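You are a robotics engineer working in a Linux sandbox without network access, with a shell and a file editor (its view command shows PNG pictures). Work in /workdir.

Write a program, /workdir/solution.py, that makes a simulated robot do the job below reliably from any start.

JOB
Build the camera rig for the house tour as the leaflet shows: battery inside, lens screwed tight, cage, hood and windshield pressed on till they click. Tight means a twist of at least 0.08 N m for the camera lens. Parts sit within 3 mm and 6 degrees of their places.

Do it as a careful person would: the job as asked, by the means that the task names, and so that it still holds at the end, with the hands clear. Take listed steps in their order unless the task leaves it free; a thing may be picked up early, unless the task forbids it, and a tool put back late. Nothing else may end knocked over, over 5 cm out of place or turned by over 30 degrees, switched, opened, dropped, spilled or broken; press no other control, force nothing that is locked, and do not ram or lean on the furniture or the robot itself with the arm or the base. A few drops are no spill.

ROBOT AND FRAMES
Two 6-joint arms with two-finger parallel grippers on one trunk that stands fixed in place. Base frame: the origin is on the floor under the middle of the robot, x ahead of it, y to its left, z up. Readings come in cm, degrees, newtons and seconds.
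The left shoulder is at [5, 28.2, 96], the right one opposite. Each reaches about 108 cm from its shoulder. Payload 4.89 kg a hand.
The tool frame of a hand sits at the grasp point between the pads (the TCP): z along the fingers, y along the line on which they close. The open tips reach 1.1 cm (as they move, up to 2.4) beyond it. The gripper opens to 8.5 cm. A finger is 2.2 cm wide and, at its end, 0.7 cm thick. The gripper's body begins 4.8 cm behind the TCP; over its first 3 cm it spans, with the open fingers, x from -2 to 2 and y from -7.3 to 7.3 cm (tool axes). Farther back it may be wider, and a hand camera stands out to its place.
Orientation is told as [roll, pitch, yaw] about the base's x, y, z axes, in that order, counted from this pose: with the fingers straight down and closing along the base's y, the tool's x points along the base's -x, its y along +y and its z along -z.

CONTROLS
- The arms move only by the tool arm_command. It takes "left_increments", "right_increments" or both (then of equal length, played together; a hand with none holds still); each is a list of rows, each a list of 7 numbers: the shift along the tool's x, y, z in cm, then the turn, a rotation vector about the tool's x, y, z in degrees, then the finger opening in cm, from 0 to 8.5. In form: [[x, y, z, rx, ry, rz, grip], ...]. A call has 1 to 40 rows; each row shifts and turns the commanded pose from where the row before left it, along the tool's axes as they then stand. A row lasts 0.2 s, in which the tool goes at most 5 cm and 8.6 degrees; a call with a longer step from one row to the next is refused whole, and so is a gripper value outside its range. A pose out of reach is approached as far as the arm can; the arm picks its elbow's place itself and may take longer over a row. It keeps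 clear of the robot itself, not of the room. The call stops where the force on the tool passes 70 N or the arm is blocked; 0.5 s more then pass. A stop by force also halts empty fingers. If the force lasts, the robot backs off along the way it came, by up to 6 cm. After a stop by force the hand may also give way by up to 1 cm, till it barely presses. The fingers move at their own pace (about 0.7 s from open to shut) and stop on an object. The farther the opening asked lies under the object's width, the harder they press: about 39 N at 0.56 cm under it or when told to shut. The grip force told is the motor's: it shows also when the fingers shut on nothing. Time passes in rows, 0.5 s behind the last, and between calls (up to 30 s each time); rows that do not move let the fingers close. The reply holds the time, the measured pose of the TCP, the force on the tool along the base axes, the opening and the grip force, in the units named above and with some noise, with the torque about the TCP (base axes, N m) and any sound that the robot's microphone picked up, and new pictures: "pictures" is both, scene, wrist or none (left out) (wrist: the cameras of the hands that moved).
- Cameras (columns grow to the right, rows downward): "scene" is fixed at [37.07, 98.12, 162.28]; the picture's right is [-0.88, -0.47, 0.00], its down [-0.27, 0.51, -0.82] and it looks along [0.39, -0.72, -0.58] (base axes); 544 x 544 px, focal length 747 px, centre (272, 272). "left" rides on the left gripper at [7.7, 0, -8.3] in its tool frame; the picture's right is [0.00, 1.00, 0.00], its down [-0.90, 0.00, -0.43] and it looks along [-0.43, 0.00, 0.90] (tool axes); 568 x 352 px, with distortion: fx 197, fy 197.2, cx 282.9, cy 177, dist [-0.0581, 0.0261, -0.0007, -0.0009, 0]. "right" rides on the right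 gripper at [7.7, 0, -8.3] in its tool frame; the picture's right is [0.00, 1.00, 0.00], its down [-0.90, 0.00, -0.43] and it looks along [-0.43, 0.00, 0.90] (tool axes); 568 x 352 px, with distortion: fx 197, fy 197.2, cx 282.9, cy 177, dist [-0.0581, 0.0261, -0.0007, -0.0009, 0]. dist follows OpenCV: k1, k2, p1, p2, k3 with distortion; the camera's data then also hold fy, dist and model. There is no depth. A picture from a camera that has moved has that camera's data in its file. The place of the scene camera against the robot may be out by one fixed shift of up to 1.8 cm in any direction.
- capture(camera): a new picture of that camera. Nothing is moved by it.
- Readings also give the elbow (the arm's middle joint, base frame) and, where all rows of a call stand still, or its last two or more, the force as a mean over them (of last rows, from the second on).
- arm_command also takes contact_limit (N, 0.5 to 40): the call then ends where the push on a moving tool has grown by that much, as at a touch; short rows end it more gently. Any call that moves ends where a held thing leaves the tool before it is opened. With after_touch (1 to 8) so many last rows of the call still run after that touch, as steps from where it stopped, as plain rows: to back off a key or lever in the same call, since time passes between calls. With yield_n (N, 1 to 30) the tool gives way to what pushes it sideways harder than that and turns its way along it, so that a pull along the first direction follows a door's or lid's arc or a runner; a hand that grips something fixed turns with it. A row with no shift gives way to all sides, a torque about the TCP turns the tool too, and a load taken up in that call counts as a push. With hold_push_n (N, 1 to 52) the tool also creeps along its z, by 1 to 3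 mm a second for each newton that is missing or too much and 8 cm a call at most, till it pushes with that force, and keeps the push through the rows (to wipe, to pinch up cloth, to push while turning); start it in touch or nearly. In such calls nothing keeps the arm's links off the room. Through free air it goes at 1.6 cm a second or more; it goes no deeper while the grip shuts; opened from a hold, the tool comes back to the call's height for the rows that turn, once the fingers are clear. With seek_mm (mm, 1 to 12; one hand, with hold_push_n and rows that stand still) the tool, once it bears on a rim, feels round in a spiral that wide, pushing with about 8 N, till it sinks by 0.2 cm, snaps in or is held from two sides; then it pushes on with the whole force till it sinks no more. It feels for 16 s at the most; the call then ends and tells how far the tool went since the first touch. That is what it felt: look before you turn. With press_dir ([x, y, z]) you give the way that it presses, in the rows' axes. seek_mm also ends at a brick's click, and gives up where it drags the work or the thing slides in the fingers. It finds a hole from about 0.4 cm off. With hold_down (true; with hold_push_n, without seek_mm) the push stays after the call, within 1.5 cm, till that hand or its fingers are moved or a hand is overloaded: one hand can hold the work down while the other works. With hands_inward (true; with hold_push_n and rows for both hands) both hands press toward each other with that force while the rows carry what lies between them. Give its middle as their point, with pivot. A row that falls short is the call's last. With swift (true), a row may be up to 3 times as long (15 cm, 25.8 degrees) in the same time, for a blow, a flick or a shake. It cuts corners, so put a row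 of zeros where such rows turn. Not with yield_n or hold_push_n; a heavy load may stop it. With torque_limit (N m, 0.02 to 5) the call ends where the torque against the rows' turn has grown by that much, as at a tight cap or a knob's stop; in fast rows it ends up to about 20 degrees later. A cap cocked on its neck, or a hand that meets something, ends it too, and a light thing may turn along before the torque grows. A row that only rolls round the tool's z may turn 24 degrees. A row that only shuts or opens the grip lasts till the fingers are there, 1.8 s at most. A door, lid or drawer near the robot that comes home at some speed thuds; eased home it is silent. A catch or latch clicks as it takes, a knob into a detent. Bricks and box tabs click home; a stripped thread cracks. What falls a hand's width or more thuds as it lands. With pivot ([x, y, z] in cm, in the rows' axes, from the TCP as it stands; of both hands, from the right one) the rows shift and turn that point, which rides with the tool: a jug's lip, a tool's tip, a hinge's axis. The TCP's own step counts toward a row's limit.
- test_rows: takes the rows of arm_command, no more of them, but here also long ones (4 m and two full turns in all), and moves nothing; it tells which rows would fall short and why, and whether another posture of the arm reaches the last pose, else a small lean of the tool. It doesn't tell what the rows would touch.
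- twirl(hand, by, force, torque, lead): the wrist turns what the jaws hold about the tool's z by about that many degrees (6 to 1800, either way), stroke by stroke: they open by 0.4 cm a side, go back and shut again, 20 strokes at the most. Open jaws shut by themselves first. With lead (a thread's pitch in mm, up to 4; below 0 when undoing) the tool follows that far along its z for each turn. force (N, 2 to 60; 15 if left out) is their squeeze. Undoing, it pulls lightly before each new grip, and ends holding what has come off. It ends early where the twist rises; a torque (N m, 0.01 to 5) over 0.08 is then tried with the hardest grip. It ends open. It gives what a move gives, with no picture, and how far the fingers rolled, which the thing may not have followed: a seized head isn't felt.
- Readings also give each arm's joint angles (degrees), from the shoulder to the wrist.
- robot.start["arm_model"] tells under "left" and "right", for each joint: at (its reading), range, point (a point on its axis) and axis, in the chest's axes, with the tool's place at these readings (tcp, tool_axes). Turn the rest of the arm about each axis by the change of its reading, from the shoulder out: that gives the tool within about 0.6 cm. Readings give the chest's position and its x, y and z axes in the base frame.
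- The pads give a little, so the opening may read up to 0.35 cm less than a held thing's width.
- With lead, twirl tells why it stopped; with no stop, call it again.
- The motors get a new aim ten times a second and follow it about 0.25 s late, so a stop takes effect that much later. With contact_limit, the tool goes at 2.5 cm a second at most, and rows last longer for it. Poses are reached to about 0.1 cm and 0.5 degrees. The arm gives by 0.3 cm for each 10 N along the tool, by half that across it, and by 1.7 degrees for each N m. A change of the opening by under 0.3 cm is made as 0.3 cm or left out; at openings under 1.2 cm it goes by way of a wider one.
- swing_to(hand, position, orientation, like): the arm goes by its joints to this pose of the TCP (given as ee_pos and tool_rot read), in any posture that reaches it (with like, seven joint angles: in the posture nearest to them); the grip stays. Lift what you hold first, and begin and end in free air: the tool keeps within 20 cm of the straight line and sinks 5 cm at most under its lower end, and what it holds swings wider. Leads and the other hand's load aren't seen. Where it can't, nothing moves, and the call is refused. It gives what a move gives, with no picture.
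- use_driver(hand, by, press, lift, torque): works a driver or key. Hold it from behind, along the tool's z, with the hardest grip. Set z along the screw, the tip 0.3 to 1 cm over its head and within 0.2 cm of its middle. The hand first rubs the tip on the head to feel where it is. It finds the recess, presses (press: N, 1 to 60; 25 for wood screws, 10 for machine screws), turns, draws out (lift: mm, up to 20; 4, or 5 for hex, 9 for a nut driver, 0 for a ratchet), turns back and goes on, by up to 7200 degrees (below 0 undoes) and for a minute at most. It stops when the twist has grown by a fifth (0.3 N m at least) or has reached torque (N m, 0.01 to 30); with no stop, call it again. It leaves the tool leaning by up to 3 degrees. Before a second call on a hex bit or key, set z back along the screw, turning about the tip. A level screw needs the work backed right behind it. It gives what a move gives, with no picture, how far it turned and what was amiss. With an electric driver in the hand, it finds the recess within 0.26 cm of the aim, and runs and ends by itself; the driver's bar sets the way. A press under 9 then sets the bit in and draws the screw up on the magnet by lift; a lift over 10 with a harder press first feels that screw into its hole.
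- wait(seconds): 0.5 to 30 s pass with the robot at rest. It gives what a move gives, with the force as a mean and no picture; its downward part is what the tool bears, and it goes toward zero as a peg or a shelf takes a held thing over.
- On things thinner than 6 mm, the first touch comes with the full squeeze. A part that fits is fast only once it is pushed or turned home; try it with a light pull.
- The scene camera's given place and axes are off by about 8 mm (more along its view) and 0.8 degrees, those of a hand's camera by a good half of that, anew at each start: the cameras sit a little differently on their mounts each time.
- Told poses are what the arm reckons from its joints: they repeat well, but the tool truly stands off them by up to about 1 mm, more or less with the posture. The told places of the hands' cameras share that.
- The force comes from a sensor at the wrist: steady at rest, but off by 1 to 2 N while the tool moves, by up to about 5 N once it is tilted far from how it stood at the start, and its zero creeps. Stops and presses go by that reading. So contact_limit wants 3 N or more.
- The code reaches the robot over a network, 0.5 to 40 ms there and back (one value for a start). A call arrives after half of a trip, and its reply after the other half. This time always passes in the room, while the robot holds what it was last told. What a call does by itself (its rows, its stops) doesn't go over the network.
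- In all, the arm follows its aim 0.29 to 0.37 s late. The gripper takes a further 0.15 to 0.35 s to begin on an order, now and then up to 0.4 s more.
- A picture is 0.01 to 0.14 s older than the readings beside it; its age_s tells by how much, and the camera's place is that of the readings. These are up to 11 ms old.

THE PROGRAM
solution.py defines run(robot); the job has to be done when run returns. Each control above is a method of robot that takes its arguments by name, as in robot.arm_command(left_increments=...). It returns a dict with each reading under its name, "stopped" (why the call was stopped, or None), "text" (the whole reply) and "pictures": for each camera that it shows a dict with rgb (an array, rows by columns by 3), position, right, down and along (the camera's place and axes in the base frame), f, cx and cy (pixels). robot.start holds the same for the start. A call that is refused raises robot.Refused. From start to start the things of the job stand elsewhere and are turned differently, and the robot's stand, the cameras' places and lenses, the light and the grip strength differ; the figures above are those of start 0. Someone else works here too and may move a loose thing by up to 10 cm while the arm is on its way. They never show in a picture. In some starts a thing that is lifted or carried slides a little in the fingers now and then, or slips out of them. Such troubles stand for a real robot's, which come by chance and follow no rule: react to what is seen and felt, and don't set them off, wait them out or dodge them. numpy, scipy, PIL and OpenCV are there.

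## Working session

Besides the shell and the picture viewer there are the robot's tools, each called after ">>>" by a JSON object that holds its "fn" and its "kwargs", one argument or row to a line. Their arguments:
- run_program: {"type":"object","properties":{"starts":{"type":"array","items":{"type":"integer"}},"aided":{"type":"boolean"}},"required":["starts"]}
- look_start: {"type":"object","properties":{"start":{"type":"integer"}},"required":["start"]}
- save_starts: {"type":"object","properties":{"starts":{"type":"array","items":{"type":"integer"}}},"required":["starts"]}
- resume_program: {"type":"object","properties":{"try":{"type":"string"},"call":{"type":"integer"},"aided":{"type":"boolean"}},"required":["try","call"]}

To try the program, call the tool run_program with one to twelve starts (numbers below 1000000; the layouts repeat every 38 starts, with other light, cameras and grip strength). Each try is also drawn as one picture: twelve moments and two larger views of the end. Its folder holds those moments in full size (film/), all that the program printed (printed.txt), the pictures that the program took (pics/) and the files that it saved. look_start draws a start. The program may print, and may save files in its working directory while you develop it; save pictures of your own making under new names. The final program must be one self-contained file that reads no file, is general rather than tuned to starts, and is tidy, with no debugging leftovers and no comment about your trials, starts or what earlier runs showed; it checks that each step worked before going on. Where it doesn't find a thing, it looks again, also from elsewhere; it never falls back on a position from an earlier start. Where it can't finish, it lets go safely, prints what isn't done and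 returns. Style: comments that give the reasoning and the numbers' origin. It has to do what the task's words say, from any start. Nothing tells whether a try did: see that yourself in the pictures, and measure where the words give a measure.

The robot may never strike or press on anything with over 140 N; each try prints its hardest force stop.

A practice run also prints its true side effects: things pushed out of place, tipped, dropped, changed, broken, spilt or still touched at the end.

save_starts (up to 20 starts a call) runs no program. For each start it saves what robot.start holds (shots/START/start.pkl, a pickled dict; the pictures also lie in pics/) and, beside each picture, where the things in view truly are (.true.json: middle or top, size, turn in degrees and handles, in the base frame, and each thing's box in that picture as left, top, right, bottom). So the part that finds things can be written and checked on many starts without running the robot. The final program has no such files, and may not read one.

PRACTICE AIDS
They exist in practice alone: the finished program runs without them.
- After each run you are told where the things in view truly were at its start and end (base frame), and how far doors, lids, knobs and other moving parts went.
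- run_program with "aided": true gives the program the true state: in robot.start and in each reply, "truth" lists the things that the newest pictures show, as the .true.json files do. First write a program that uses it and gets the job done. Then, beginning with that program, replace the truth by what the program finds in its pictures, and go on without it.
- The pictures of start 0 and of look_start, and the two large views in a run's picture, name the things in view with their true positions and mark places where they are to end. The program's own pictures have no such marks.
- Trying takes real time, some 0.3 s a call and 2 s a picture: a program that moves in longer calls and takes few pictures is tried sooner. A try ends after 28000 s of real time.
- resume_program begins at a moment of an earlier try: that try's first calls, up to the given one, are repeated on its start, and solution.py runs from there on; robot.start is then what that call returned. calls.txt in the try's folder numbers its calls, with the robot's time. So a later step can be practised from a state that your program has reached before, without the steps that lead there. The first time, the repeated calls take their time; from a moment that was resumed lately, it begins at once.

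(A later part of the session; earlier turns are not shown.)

```bash
cd /workdir; ls; ls runs | tail -20; wc -l src/*.py; cat tmp/build.py
```

```text
pics
runs
shots
solution.py
src
start0
tmp
041_start38
041_start39
041_start40
042_start5
043_start49
043_start54
043_start60
043_start64
043_start72
043_start74
044_start76
044_start77
044_start78
044_start79
044_start80
044_start83
045_start5
046_start5
047_start79
048_start79
   100 src/a_base.py
   196 src/b_shape.py
    92 src/c_bulk.py
   137 src/d_robot.py
   139 src/e_parts.py
   171 src/f_view.py
   156 src/g_fit.py
   183 src/h_search.py
   132 src/i_grasp.py
   223 src/j_hand.py
   456 src/k_bench.py
   220 src/l_plan.py
   320 src/m_job.py
  2525 total
import sys,glob
s=''.join(open(f).read() for f in sorted(glob.glob('/workdir/src/[a-z]_*.py')))
if 'dev' in sys.argv: s+='\n\n'+open('/workdir/tmp/devtail.py').read()
if len(sys.argv)>2: s=s.replace('RESUME=None','RESUME=(%r,%s)'%(sys.argv[2],sys.argv[3]))
open('/workdir/solution.py','w').write(s); compile(s,'s','exec'); print(s.count('\n'),'lines')
```

```bash
cd /workdir; cat src/m_job.py
```

```text
# ----------------------------------------------------------------------------------------------
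# The job
# ----------------------------------------------------------------------------------------------

# The sockets have 0.6 mm of play to each side, about as much as sight and arm err. If a part
# lands on the rim, these offsets are tried in turn.
NUDGES = [(0, 0)] * 2 + [(radius * np.cos(a), radius * np.sin(a))
                         for radius, start in ((0.09, 0), (0.16, 30), (0.22, 0))
                         for a in np.radians(start + np.array([0, 180, 60, 240, 120, 300]))]


class Job(Planner):
    @property
    def snaps(self):
        return sum(hand.snaps for hand in self.hands)

    # Picking up and putting down

    def pick(self, hand, part, grip, T):
        """Returns empty-handed if a close look calls for another plan."""
        self.park(self.other(hand))
        hand.jaws(grip.opening)
        self.travel(hand, T @ shift(z=-BACK))
        before = part.pose
        self.confirm(part, self.look(hand))
        goal = part.like(part.pose, before) @ inv(before) @ T
        distance, angle = gap(goal, T)
        if distance > 0.5 or angle > 4:
            return
        if grip.flush and angle_between(goal[:3, 2], -Z) < 5:       # lying flat, but for the fit's error
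            goal = frame(goal[:3, 3], -Z, goal[:3, 0])
        lift = (part.rim + 1) * (part.pose[:3, :3] @ part.way) if part.lodged else HOVER * Z
        self.close_on(hand, part, goal, grip)
        hand.take(part)
        if hand.line(pose(lift) @ hand.aim, 0.7, contact_limit=15):
            self.let_go(hand)
            raise Trouble(f"the {part.name} is caught on something")

    def close_on(self, hand, part, T, grip):
        hand.settle(T @ shift(z=1.5 - BACK))
        hand.line(T @ shift(z=-0.6), 0.5, contact_limit=6)
        hand.line(T, 0.2, contact_limit=6)
        if gap(hand.T, T)[0] < 0.3:
            if grip.flush:      # the tips feel the table, then slide along it step by step
                hand.line(T @ shift(z=1.0), 0.1, contact_limit=3.5)
                tips = hand.aim @ shift(z=fingertip(hand.width))
                for hand.opening in grip.width + np.array([0.8, 0.4, 0.1, -0.2]):
                    hand.rows(np.array([tips @ shift(z=-fingertip(hand.opening))] * 2))
            hand.jaws(grip.shut)
            # The pads give by up to 0.35 cm, and foam by more.
            if not hand.empty and -0.45 - part.squeeze < hand.width - grip.width < 0.25:
                return
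        self.withdraw(hand, grip.opening)
        raise Trouble(f"the fingers did not close on the {part.name} as they should")

    def withdraw(self, hand, opening):
        hand.jaws(min(opening, 8.5))
        path = hand.aim @ pose(np.outer(np.arange(1, BACK + 1), -Z))
        hand.follow(path[np.isfinite(hand.strain(hand.kin.inverse(path)))], contact_limit=8)

    def let_go(self, hand):
        part, hand.load = hand.load, None
        self.withdraw(hand, hand.width + (2.2 if part.squeeze else 1.4))       # foam springs back

    def put_down(self, hand, part, T):
        """Returns with the part still in hand if it has slid too far for this place."""
        self.park(self.other(hand))
        self.travel(hand, shift(z=HOVER) @ T @ hand.grasp)
        view = self.look(hand)
        self.check_for_moves(view)
        self.measure_load(hand, [view])
        if not self.has_room(hand, shift(z=0.1) @ T @ hand.grasp):
            return
        hand.settle(shift(z=0.7) @ T @ hand.grasp)
        hand.line(shift(z=-0.8) @ T @ hand.grasp, 0.12, contact_limit=3.5)
        if part.pose[2, 3] > T[2, 3] + 0.4:
            hand.line(shift(z=HOVER) @ hand.aim)
            raise Trouble(f"something is in the way of setting the {part.name} down")
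        self.let_go(hand)
        part.pose = shift(z=self.ground_under(apply(T, part.shape.middle)) - lowest(part.shape, T)) @ T
        part.views = [self.look(hand)]

    def has_room(self, hand, T):
        return hand.room(T[None], hand_bulk(hand.width), self.clutter(hand.load))[0] > 0

    # Mounting

    def measure(self, hand):
        """Both cameras' view of the held part and of the rig that it is to go on."""
        part = hand.load
        views = [self.look(h) for h in self.hands]
        self.follow_rig(views)
        support = self.measure_load(hand, views, self.rig_freedoms(part.host))
        if support[part] < 0.4 or support[part.host] < 0.4:
            raise Trouble(f"the {part.name} and the {part.host.name} are not seen as they should be")

    def mount(self, hand, part, T):
        """Returns with the part still in hand if it has slid too far to go on."""
        helper, seat = self.other(hand), inv(part.host.pose) @ T

        def over_seat(height, nudge=(0, 0)):
            aside = frame((0, 0, 0), part.way, X)[:3, :2] @ nudge
            return part.host.pose @ seat @ pose(height * part.way + aside) @ hand.grasp

        self.park(helper)
        self.travel(hand, over_seat(part.rim + HOVER))
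        try:
            if part in (self.lens, self.hood):
                steady = Grip(5.6, HOLD[None], np.zeros(1))
                helper.jaws(steady.opening)
                self.travel(helper, self.camera.pose @ HOLD @ shift(z=-BACK))
                self.measure(hand)
                self.close_on(helper, self.camera, self.camera.pose @ HOLD, steady)
            else:
                helper.jaws(8.5)
                self.travel(helper, self.viewpoints(helper, part, T))
                self.measure(hand)
            self.insert(hand, part, over_seat)
        finally:
            try:
                if hand.load and (part.on or self.back_out(hand, part.rim + HOVER)):
                    self.let_go(hand)
            finally:
                if helper.opening == 0:
                    self.withdraw(helper, 7.0)
        if not hand.load:
            views = [self.look(h) for h in self.hands]
            self.follow_rig(views)
            self.check_seat(part, views)
            if not part.on:
                raise Trouble(f"the {part.name} does not sit as it should")

    def back_out(self, hand, height):
        """Draws the held part back to this height over its seat; tells if it sticks."""
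        part = hand.load
        way = part.home[:3, :3] @ part.way
        return hand.line(pose(max(height - part.height, 0) * way) @ hand.aim, 0.3, contact_limit=12)

    def insert(self, hand, part, over_seat):
        """Feels the held part into its socket and fastens it."""
        # The rig rocks under about 10 N on an end of the cage.
        feel = 10 if part in (self.battery, self.cage, self.camera) else 7
        height = part.rim + 0.4
        for nudge in NUDGES:
            if not will_do(part, hand.grasp):
                return
            deepest, deep_enough = -0.5, 0.5
            if not self.has_room(hand, over_seat(0.25)):
                if not (part.slack and self.has_room(hand, over_seat(part.slack))):
                    return
                deepest, deep_enough = part.slack, part.slack + 0.4
            hand.settle(over_seat(height))
            self.measure(hand)
            hand.settle(over_seat(height, nudge))
            if part.squeeze:
                self.ease_on(hand, part)
            else:
                snaps = self.snaps
                hand.line(over_seat(deepest, nudge), 0.13, contact_limit=feel)
                if part.height < deep_enough and part is self.lens:
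                    self.screw(hand)
                elif part.height < deep_enough:
                    part.fast = not part.push or self.snaps > snaps or self.push(hand, part)
                    part.on = part.fast or part is self.cage        # the hood would fall off
            if part.on:
                return
            # A part that is well in only eases off, to be centred anew.
            height = part.height + 0.3 if part.height < part.rim - 0.6 else part.rim + 0.4
            self.back_out(hand, height)
        raise Trouble(f"the {part.name} does not go on")

    def ease_on(self, hand, part):
        """Squeezed foam does not go over the microphone, and it drops out of jaws that ease their
        grip. So it is stood on the tip first, and led down as the jaws give way step by step."""
        at_rim = shift(z=part.rim - part.height) @ hand.aim
        hand.line(shift(z=-0.8) @ at_rim, 0.1, contact_limit=3)
        for opening, depth in ((2.8, 0.15), (3.26, 0.9)):
            hand.jaws(max(opening, hand.width + 0.34))      # a smaller step goes by way of a wide one
            hand.line(shift(z=-depth) @ hand.aim, 0.1, contact_limit=3)
        self.check_seat(part, [self.look(h) for h in self.hands])
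        part.on = part.on and part.height < part.rim - 0.7
        if not part.on:     # it has stayed on the tip, while the jaws slid down it
            hand.line(at_rim, 0.3)
            hand.jaws(part.squeeze)

    def push(self, hand, part, slack=0.8):
        """Pushes ever harder till the part clicks; slowly, so as to overshoot by 3 N at most."""
        snaps, way = self.snaps, part.home[:3, :3] @ part.way
        goal = pose(-(slack + part.push / 10) * way) @ hand.aim
        for force in part.push * np.array([1, 1.3, 1.65]):
            if not hand.line(goal, 0.06, contact_limit=float(force)):
                hand.line(hand.T)       # eases off, as the arm does by itself after a stop
            if self.snaps > snaps:
                return True
        return False

    def screw(self, hand):
        """Turns the lens till it is tight, once a light pull has shown that its thread has caught."""
        start = hand.aim
        hand.rows(start @ turn(Z, np.linspace(0, CATCH, 10)[1:]), hold_push_n=5)
        if not hand.line(hand.aim @ shift(z=-0.7), 0.08, contact_limit=4):
            return hand.settle(start @ shift(z=-0.7))
        self.lens.on = True
        hand.rows(np.array([hand.aim] * 4), hold_push_n=4)
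        for _ in range(6):      # the thread is three turns of 1 mm; 0.08 N m are asked for
            hand.twirl(by=360, force=20, torque=0.15, lead=1)
            self.lens.fast = "torque asked for" in hand.text
            if self.lens.fast:
                return
        raise Trouble("the lens does not get tight")

    def press(self, part):
        """Presses the cage (in its tray) or the windshield home with the shut fingertips."""
        before = part.pose
        found = self.touch(apply(before, (3.4 if part is self.cage else 5.7) * Z), (0, 15),
                           [(height * Z, self.clutter()) for height in (HOVER, 0.9)])
        if not found:
            raise Trouble(f"there is no room to press the {part.name}")
        hand, T = found
        self.park(self.other(hand))
        hand.jaws(min(hand.opening, 4.5))       # open enough to look past the fingers
        self.travel(hand, shift(z=HOVER + 1) @ T)
        self.follow_rig([self.look(hand)])
        hand.jaws(0)
        T = part.pose @ inv(before) @ T
        hand.settle(shift(z=0.6) @ T)
        part.fast = self.push(hand, part, 1.0 + part.height)
        hand.line(shift(z=HOVER) @ T, 0.5)
        if not part.fast:
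            raise Trouble(f"the {part.name} does not click")

    def shove(self, part):
        """Pushes a part that cannot be gripped into the open, with the shut fingertips."""
        found, part.approaches = self.plan_shove(part), 0
        if not found:
            raise Trouble(f"no grasp brings the {part.name} to its place")
        hand, T, stroke = found
        self.park(self.other(hand))
        hand.jaws(0)
        self.travel(hand, shift(z=HOVER) @ T)
        felt = hand.line(shift(z=-0.3) @ T, 0.13, contact_limit=3.5)
        if not felt or hand.aim[2, 3] < T[2, 3] + 0.4:
            hand.line(shift(z=0.08) @ (hand.aim if felt else T))
            hand.line(pose(stroke) @ hand.aim, 0.4, contact_limit=8)
        hand.line(pose(HOVER * Z - 0.1 * stroke) @ hand.aim, 0.7, contact_limit=8)
        part.shoved_from.append(part.middle)
        part.pose = None
        raise Trouble(f"the {part.name} had to be shoved into the open")

    # The whole

    def advance(self, part):
        """One move toward having the part in its place."""
        if part.pose is None:
            raise Trouble(f"the {part.name} is not found")
        if part is self.tripod and part not in self.loads:
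            part.seat = self.rig_place()
            if np.allclose(part.seat, part.pose):
                part.on = part.fast = True
                return
        goal = part.host.pose @ part.seat if part.host else part.seat
        leg = None if part.on else self.plan(part, goal)
        for hand in self.hands:
            if hand.load and (hand.load is not part or not leg):
                return self.put_down(hand, hand.load, self.rest_for(hand))
        if part.on:
            if part is self.lens:
                raise Trouble("the lens is on but not tight")
            return self.press(part)
        if not part.lodged and (not leg or part.approaches > 3):
            return self.shove(part)
        if not leg:
            raise Trouble(f"no grasp brings the {part.name} to its place")
        hand, grip, T, end, final = leg
        if hand.load is not part:
            self.pick(hand, part, grip, T)
        elif final and part.host:
            self.mount(hand, part, end)
        else:
            self.put_down(hand, part, end)
            part.on = part.fast = final and not hand.load

    def undone(self):
        return [part for part in self.parts if not (part.on and part.fast)]

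    def clear(self, hand):
        """Lays down whatever the hand still holds, and takes the hand away."""
        if hand.load:
            self.put_down(hand, hand.load, self.rest_for(hand))
        self.park(hand)


def run(robot):
    job, troubles, informed = Job(robot), 0, False
    for _ in range(100):        # a part takes two moves, and two more for each change of grasp
        try:
            if not informed:
                job.take_stock()
                informed = True
            if job.undone():
                job.advance(job.undone()[0])
            if not job.undone():
                job.inspect()
                if not job.undone():
                    break
                raise Trouble(f"the {job.undone()[0].name} does not sit as it should")
        except (Trouble, robot.Refused) as why:
            troubles, informed = troubles + 1, False
            if troubles > 12:
                print(f"Giving up, since {why}.")
                break
            print(f"Looking again, since {why}.")
    for hand in job.hands:
        try:
            job.clear(hand)
        except (Trouble, robot.Refused) as why:
            print(f"The {hand.side} hand stays where it is, since {why}.")
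    print("Not done: " + ", ".join(part.name for part in job.undone()) if job.undone() else "Done.")
```

```bash
cd /workdir; cat src/l_plan.py; cat src/i_grasp.py
```

```text
# ----------------------------------------------------------------------------------------------
# Planning: where the rig is built, and by which grasps and resting places a part gets onto it
# ----------------------------------------------------------------------------------------------

# While lens and hood go on, the other hand holds the camera from above, across its sides. Its own
# camera then stands out in front and sees the mount.
HOLD = frame((0, 1.6, 1.6), -Y, Z)
REGRASP = 2.0       # the cost of setting a part down on the way, on the scale of the grasps' costs
CATCH = 90          # degrees that the lens is turned in one grip, for its thread to catch


def will_do(part, grasps):
    """Which grasps will do for mounting. The lens is turned about the hand's axis, and the
    fingertips must pass the tray's wall. The foam is led only if it is held near its mouth."""
    if part.name == "lens":
        aside = (grasps[..., :2, 3] * grasps[..., :2, 0]).sum(-1)   # the jaws centre the other way
        return ((angle_between(grasps[..., :3, 2], -Z) < 4) & (np.abs(aside) < 0.3)
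                & (grasps[..., 2, 3] - fingertip(3.3) > 0.55))
    return finger_bulk(2.5).at(grasps).reach(-Z) > (-3.0 if part.squeeze else -np.inf)


class Planner(Bench):
    def rig_place(self):
        """Between the boards, facing the robot and near the table's edge, since the wrist of the
        level hand that screws the lens on hangs low; not over the parts that are picked up later."""
        xs, ys, yaws = np.meshgrid(self.edge + np.arange(9, 24), np.arange(-14, 17.0), np.arange(-105, -59, 15))
        poses = pose(np.stack([xs, ys, 0 * xs + TABLE_TOP], -1)) @ turn(Z, yaws)
        poses = np.concatenate([poses.reshape(-1, 4, 4), [self.tripod.pose]])
        x, y, _ = poses[:, :3, 3].T
        yaw = angle_about(Z, X, poses[:, :3, 0])
        later = sum((part.bulk.at(part.pose) for part in self.parts[5:] if part.pose is not None), NOTHING)
        feet = self.tripod.bulk.at(poses).clearance(self.clutter(self.table, self.tripod))
        shade = crate(19, (-6, 2), (0, 22)).at(poses).clearance(later, 8)
        screwing = poses @ self.cage.seat @ self.camera.seat @ self.lens.seat @ shift(z=3) @ turn(X, 180)
        rolling = drum(10.5, (-14.5, -8.5))     # the hand's camera, as the hand rolls
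        level = np.array([hand.room(screwing, rolling, self.clutter(*self.parts[:5]))
                          for hand in self.hands])
        cost = (((x - 77) / 8) ** 2 + (y / 12) ** 2 + (wrap(yaw + 85) / 20) ** 2
                + (8 - shade) ** 2 / 25 + 2 * (2 - feet) ** 2
                + (2 - np.maximum(level, -1) + 3 * (level < 0.6)).sum(0))
        cost[:-1] += 0.5 + 100 * (feet[:-1] < 0.3)      # a move has to be worth it
        return poses[cost.argmin()]

    def ground_under(self, spot):
        """The height of the table, or of a board or its socket, at this spot."""
        eye = np.r_[spot[:2], TABLE_TOP + 3]
        return eye[2] - self.clutter(self.leaflet, *self.parts).cast(eye, -Z[None])[0]

    def openness(self, part, places):
        """How far these places on the table are from all that stands up, to 13 cm."""
        return crate(0, 0, (2, 20)).at(pose(places)).clearance(
            self.clutter(part, self.table, *self.boards), 13)

    def rests(self, part):
        """Yields spot by spot, the near and roomy first, the poses that the part could be set in."""
        xs, ys, zs = np.meshgrid(np.arange(62, 90, 1.5), np.arange(-50, 51, 1.5), (TABLE_TOP, BOARD_TOP))
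        places = np.stack([xs, ys, zs], -1).reshape(-1, 3)
        radius = part.shape.radius + 0.3
        borne = np.zeros(len(places), bool)
        for thing, margin in ((self.table, radius + 3), *((board, radius) for board in self.boards)):
            local = apply(inv(thing.pose), places)
            borne |= ((np.abs(local[:, :2]) < thing.shape.high[:2] - margin).all(1)
                      & (np.abs(local[:, 2] - 0.8 * (thing in self.boards)) < 0.4))
        places = places[borne]
        places = places[drum(radius, (0.3, 12)).at(pose(places)).clearance(self.clutter(part)) > 0.1]
        merit = self.openness(part, places) - 0.12 * np.linalg.norm(places - part.middle, axis=1)
        stances = part.stances
        if part.name == "filter":       # too thin to stand
            stances = stances[np.abs(stances[:, 2, 1]) > 0.9]
        if part is self.camera:         # not on its button, nor on its mount
            stances = stances[(stances[:, 2, 1] > -0.5) & (stances[:, 2, 2] > -0.5)]
        stances = stances[::2]
        stances = pose(-apply(stances, part.shape.middle[None])[:, 0] * [1, 1, 0]) @ stances
        stances[:, 2, 3] += 0.3 * (part.name == "filter") - lowest(part.shape, stances)
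        while merit.max(initial=-np.inf) > -np.inf:
            best = places[merit.argmax()]
            yield pose(best) @ stances
            merit[np.linalg.norm(places - best, axis=1) < 10] = -np.inf

    def access(self, hand, part, grip, T, wanted, seated):
        """For each wanted grasp: the cost of gripping or letting go while the part is at T (infinite
        where it cannot be done), and which of the part's equal poses there is best for it."""
        places = T @ part.symmetries
        poses = places[:, None] @ grip.poses
        obstacles = self.clutter(part)
        lift = (part.rim + HOVER) * (T[:3, :3] @ part.way) if seated else HOVER * Z
        lean = angle_between(poses[..., :3, 2], -Z) / 90
        cost = np.where(wanted & (lean < 1.07), 0.8 * lean ** 2, np.inf)
        if seated:
            cost[:, ~will_do(part, grip.poses)] = np.inf
        if seated and part in (self.lens, self.hood):
            obstacles += hand_bulk(7).at(self.camera.pose @ HOLD @ shift(z=-2))
            askew = angle_between(grip.poses[:, :3, 2], -Z)
            cost += np.abs(poses[..., 2, 0]) + askew / 20       # the two cameras see crosswise
            if part is self.lens:
                cost += hand.strain(hand.kin.inverse(poses @ turn(Z, CATCH))).reshape(cost.shape)
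        cost += hand.strain(hand.kin.inverse(poses)).reshape(cost.shape)
        for moved, more in ((poses, NOTHING), (poses @ shift(z=-BACK / 2), NOTHING),
                            (poses @ shift(z=-BACK), part.bulk.at(T)),
                            (pose(lift / 2) @ poses, NOTHING), (pose(lift) @ poses, NOTHING)):
            open_ = np.isfinite(cost)
            gaps = hand.room(moved[open_], grip.bulk, obstacles + more)
            cost[open_] += np.where(gaps > 0.1, 0.12 / np.maximum(gaps, 0.1) - 0.06, np.inf)
        return cost.min(0), places[cost.argmin(0)]

    def rest_for(self, hand):
        """Where the held part is best set down just as it is held; a little over the ground, if the
        fingers reach past it."""
        grip = Grip(hand.width, hand.grasp[None], np.zeros(1))
        for spare in (0, 0.7, 1.4):
            for rests in itertools.islice(self.rests(hand.load), 12):
                found = [self.access(hand, hand.load, grip, T, True, False)
                         for T in shift(z=spare) @ rests]
                cost, places = min(found, key=lambda result: result[0][0])
                if np.isfinite(cost[0]):
                    return places[0]
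        raise Trouble(f"there is no place to set the {hand.load.name} down")

    def plan(self, part, goal):
        """The first leg of the cheapest way to bring the part to the goal: the hand, its Grip, the
        TCP's pose for picking up, the pose to take the part to, and whether that is the goal.
        None if there is no way from where the part is."""
        options = [(hand, grip) for hand in self.hands for grip in part.grips]
        options += [(hand, Grip(hand.width, hand.grasp[None], np.zeros(1)))
                    for hand in self.hands if hand.load is part]
        grasps = [(hand, grip, G) for hand, grip in options for G in grip.poses]
        holds = np.concatenate([grip.costs for _, grip in options])
        every, held = np.isfinite(holds), part in self.loads

        def access(T, wanted, seated=False):
            masks = np.split(wanted, np.cumsum([len(grip.poses) for _, grip in options]))
            results = [self.access(hand, part, grip, T, mask, seated)
                       for (hand, grip), mask in zip(options, masks)]
            return [np.concatenate(column) for column in zip(*results)]

        if held:
            here, starts = np.r_[holds[:-1] + np.inf, 0], [part.pose] * len(holds)
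        else:
            here, starts = access(part.pose, every, part.lodged)
        there, ends = access(goal, every, part is not self.tripod)
        if part.slack:
            short = pose(part.slack * part.way)
            cost, places = access(goal @ short, np.isinf(there), True)
            ends = np.where(np.isinf(there)[:, None, None], places @ inv(short), ends)
            there = np.minimum(there, cost + 1)
        if np.isinf(there).all():
            raise Trouble(f"no hand gets to the place of the {part.name}")
        to_go, costs, places, wobble = there, [], [], []
        for spot, rests in enumerate(self.rests(part) if np.isfinite(here).any() else ()):
            # A part that is in hand goes on as it is if it can; a dear way does if it has to.
            if (here + holds + to_go).min() < (20 if held and spot == 0 else 6 if spot < 4 else 99):
                break
            for T in rests:
                cost, place = access(T, every)
                costs.append(cost)
                places.append(place)
                wobble.append(0.3 * (apply(T, part.shape.middle)[2] - TABLE_TOP))
            to_go = there
            for _ in range(3):      # Bellman-Ford, for ways with up to three new grasps
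                via = costs + ((costs + holds + to_go).min(1) + REGRASP + wobble)[:, None]
                to_go = np.minimum(there, via.min(0))
        total = here + holds + to_go
        best = total.argmin()
        if np.isinf(total[best]):
            return None
        (hand, grip, G), final = grasps[best], there[best] <= to_go[best]
        end = ends[best] if final else places[via[:, best].argmin()][best]
        return hand, grip, starts[best] @ G, end, final

    def touch(self, spot, leans, stops):
        """The hand, and its pose, that best put the shut fingertips on a spot from above, or None.
        It needs room at each of the stops: pairs of an offset and of the obstacles there."""
        poses = (turn(Z, range(0, 360, 45))[:, None, None] @ turn(X, leans)[:, None]
                 @ turn(Z, range(0, 360, 90)) @ pose(axes=FINGERS_DOWN)).reshape(-1, 4, 4)
        tips = apply(turn(Z, [0, 180]) @ shift(z=fingertip(0)), PAD_SHAPE.hull).reshape(-1, 3)
        tips = apply(poses, tips)
        low = tips[..., 2:] < tips[..., 2:].min(1, keepdims=True) + 0.05
        poses = pose(spot - (tips * low).sum(1) / low.sum(1)) @ poses
        stroke, best = unit(stops[-1][0] * [1, 1, 0]), (None, np.inf)
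        for hand in self.hands:
            distance, angle = gap(hand.T, poses)
            cost = (poses[:, 2, 2] + hand.strain(hand.kin.inverse(poses)) + angle / 2000 + distance / 100
                    + np.abs(poses[:, :3, 0] @ stroke) / 3)     # the fingers' backs push squarely
            for offset, obstacles in stops:
                open_ = np.flatnonzero(np.isfinite(cost))
                gaps = hand.room(pose(offset) @ poses[open_], hand_bulk(0), obstacles)
                cost[open_[gaps < 0.25]] = np.inf
            if cost.min() < best[1]:
                best = (hand, poses[cost.argmin()]), cost.min()
        return best[0]

    def plan_shove(self, part):
        """The hand, its pose on the ground behind the part, and its stroke; None if there is none."""
        circle = turn(Z, range(0, 360, 20))[:, :3, 0]
        moves = np.vstack([length * circle for length in (3, 5, 7)])
        others, everything = self.clutter(part), self.clutter()
        level = BOARD_TOP if lowest(part.shape, part.pose) > BOARD_TOP - 0.35 else TABLE_TOP
        # Things that are as near as the pictures err count as touched, not as in the way.
        gaps = np.array([part.bulk.at(pose(share * moves + 0.4 * Z) @ part.pose).clearance(others)
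                         for share in np.linspace(0, 1, 6)])
        places = np.c_[(part.middle + moves)[:, :2], np.full(len(moves), level)]
        free = (gaps.min(0) > min(gaps[0, 0], 0) - 0.15) & (places[:, 0] > self.edge + 6)
        round_it = crate(0, 0, (0.5, 2)).at(pose(places[:, None] + (part.shape.radius + 1) * circle))
        merit = (self.openness(part, places) - 0.3 * np.maximum(places[:, 0] - 85, 0)
                 + 20 * (round_it.clearance(others) > 0).reshape(len(moves), -1).mean(1))
        for place in part.shoved_from:
            merit += np.minimum(np.linalg.norm((places - place)[:, :2], axis=1), 8)
        for move in moves[free][np.argsort(-merit[free])]:
            way = unit(move)
            spot = part.middle - way * (part.bulk.at(part.pose).reach(-way) + way @ part.middle + 2)
            spot[2] = max(level, self.ground_under(spot))
            stroke = move + 1.3 * way
            stops = [(0.4 * Z, everything), (HOVER * Z, everything), (stroke + HOVER * Z, others)]
            stops += [(share * stroke + 0.4 * Z, others) for share in (0.25, 0.5, 0.75, 1)]
            found = spot[2] < BOARD_TOP + 0.1 and self.touch(spot, (0, 25, 45, 65), stops)
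            if found:
                return *found, stroke
        return None


# ----------------------------------------------------------------------------------------------
# The parts: where each belongs and how it can be gripped
# ----------------------------------------------------------------------------------------------

class Grip:
    """Poses of the TCP in a part's frame that close on the same two faces, with their costs.
    shut: the opening to ask for, which sets the squeeze. flush: the tips must reach the table."""

    def __init__(self, width, poses, costs, shut=0.0, flush=False):
        self.width, self.poses, self.costs = width, poses, costs
        self.shut, self.flush = shut, flush
        self.opening = min(width + 1.4, 8.5)
        self.bulk = finger_bulk(width + 0.1) + hand_bulk(self.opening)


def find_grasps(part, across, *extents):
    """The Grip on two faces of a box in the part's frame; across numbers the closing axis.

    For each direction of approach, in steps of 15 degrees, it keeps the fingertip positions with
    the best hold: of all, and of those that stay over the table or over the host's rim."""
    ends, closing = np.array([span(extent) for extent in extents], float), np.eye(3)[across]
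    grip = Grip(np.ptp(ends[across]), None, None, part.squeeze)
    ends[across] = ends[across].mean()
    cells = [np.linspace(a, b, int((b - a) / 0.2) + 1) for a, b in ends]
    face = np.array(list(itertools.product(*cells)))
    # A round part touches along a line, which holds about as well as a strip of 1.5 cm.
    cell_area = np.prod([b - a or 1.5 for a, b in np.delete(ends, across, 0)]) / len(face)
    floors = [(up, (part.shape.hull @ up).min() + margin) for up in part.ups or [Z]
              for margin in (0.25, 0.9)]
    floors += [(part.way, (part.shape.hull @ part.way).min() + part.rim + 0.2)]
    first = frame(ends.mean(1), np.roll(closing, 1), np.roll(closing, 2))
    poses, costs = [], []
    for F in (first @ turn(Y, a) @ turn(Z, b) for a in range(0, 360, 15) for b in (0, 180)):
        x, _, z = apply(inv(F), face).T
        tips = np.array(list(itertools.product(np.arange(-8, 9) * 0.35, [0],
                                               z.min() + np.arange(0.6, 5, 0.1))))
        aside, behind = 1.1 - np.abs(x - tips[:, :1]), tips[:, 2:] - z
        touch = np.clip(np.minimum(aside, np.minimum(behind, 3.76 - behind)) / 0.5, 0, 1)
        area = touch.sum(1) * cell_area
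        tips, touch, area = tips[area > 0.4], touch[area > 0.4], area[area > 0.4]
        # Weight and push twist the part in the jaws unless they pass through the touched patch.
        touch /= touch.sum(1, keepdims=True)
        arm = touch @ face - part.shape.middle * Z
        cost = (1.5 / area + 0.3 * np.abs(touch @ x - tips[:, 0]) + 0.05 * np.linalg.norm(arm, axis=1)
                + 0.4 * np.linalg.norm(np.cross(arm, part.way), axis=1))
        tried = F @ pose(tips - fingertip(grip.width) * Z)
        hands = grip.bulk.at(tried)
        cost[hands.clearance(part.bulk, 0.1) < 0.04] = np.inf
        above = [np.isfinite(cost)] + [-hands.reach(-up) >= floor for up, floor in floors]
        best = {np.where(a & b, cost, np.inf).argmin()
                for a, b in itertools.combinations_with_replacement(above, 2)
                if (a & b & above[0]).any()}
        poses += [tried[k] for k in sorted(best)]
        costs += [cost[k] for k in sorted(best)]
    grip.poses, grip.costs = np.array(poses), np.array(costs)
    return grip


def edge_grip():
    """A filter that has fallen flat offers only its side edges, which get a gentle 18 N. The poses
    are 5 mm short of the table; the rest is felt."""
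    poses = [frame((0, side * (0.36 + fingertip(4.6)), z), -side * Y, way * Z)
             for z in (3.6, 1.7) for side in (1, -1) for way in (1, -1)]
    return Grip(4.6, np.array(poses), np.full(8, 2.0), shut=4.1, flush=True)


class Part(Thing):
    """seat: its pose on its host. It comes off along way, in its own frame, and is clear of the
    host after rim cm. faces: for find_grasps. push: the force that makes it click, if it does.
    slack: how far over its seat it is guided so well that it may be let go, to slide home."""

    def __init__(self, name, host, seat, rim, faces, spins=1, ups=(), way=Z, push=0, squeeze=0.0,
                 slack=0.0):
        super().__init__(name, spins, ups)
        self.host, self.seat, self.rim, self.way, self.slack = host, seat, rim, way, slack
        self.faces, self.push, self.squeeze = faces, push, squeeze
        self.fastens = bool(push) or name == "lens"
        self.on = self.fast = False
        self.approaches, self.shoved_from = 0, []     # since it was last picked up or shoved

    def grips(self):
        grips = [find_grasps(self, *faces) for faces in self.faces]
        return grips + [edge_grip()] if self.name == "filter" else grips

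    @property
    def home(self):
        return self.like(self.host.pose @ self.seat, self.pose)

    @property
    def height(self):
        """How far it is from its seat, along the way on."""
        return (inv(self.home) @ self.pose)[:3, 3] @ self.way

    @property
    def lodged(self):
        """Whether it sticks on or in its host, and so has to come off the way it goes on."""
        if self.pose is None or not (self.host and self.host.on):
            return False
        return bool(gap(self.pose, self.home)[0] < self.rim + 0.5
                    and angle_between(self.pose[:3, :3] @ self.way, self.home[:3, :3] @ self.way) < 35)


def make_parts():
    """The parts in the leaflet's order. Seats and rims were felt out with the robot's hand."""
    any_side, round_part = [Z, -Z, Y, -Y, X, -X], {"spins": 24, "ups": [Z, Y, -Z]}
    column, cell = (3.56, 2.96, (5.5, 10)), (2.4, 1.8, (0, 6.2))
    tripod = Part("tripod", None, None, 0, [(0, *column), (1, *column)])
    battery = Part("battery", tripod, shift(z=5.2), 4.8, [(0, *cell), (1, *cell)], 2, [Z, Y, X],
                   slack=2.0)
    cage = Part("cage", tripod, shift(z=8.8), 1.2,
                [(1, 4.58, 3.98, (0, 4.57)), (0, 6.48, 3.98, (3.4, 4.57)),
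                 (0, 4.58, 3.98, (0, 2.85))], ups=any_side[:4], push=24)
    body = (5.6, 5.54, (0, 3.19))
    camera = Part("camera", cage, shift(0, 1.6, 6.2) @ turn(X, 90), 1.17, [(0, *body), (1, *body)],
                  ups=any_side, way=Y)
    lens = Part("lens", camera, shift(0, 0.57, 3.2), 0.55, [(0, 3.32, 0, (0.5, 2.28))], **round_part)
    hood = Part("hood", lens, shift(z=2.38), 0.65, [(0, 4.08, 0, (0.72, 2.0))], push=19,
                **round_part)
    light = Part("light", cage, shift(6.9, 0, 3.4), 1.57,
                 [(1, 4.0, (-1.0, 1.16), (2.9, 6.44)), (0, 5.38, (-1.7, 1.16), (2.16, 6.44))]
                 + [(1, rail, (-1.7, 1.16), (2.16, 6.44)) for rail in ((2.04, 2.69), (-2.69, -2.04))],
                 ups=any_side)
    gel = Part("filter", light, shift(0, -1.21, 2.55), 3.89, [(1, 4.0, 0.28, (0, 5.32))], 2,
               [Z, Y, X], slack=2.0)
    microphone = Part("microphone", cage, shift(-6.7, 0, 3.4), 1.78,
                      [(0, 1.6, 0, (4.3, 7.85)), (0, 1.6, 0, (0, 3.8))], **round_part)
    windshield = Part("windshield", microphone, shift(z=4.25), 3.9, [(0, 3.38, 0, (0.42, 4.14))],
                      push=9, squeeze=2.3, **round_part)       # foam: 4 N at this opening
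    return [tripod, battery, cage, camera, lens, hood, light, gel, microphone, windshield]
```

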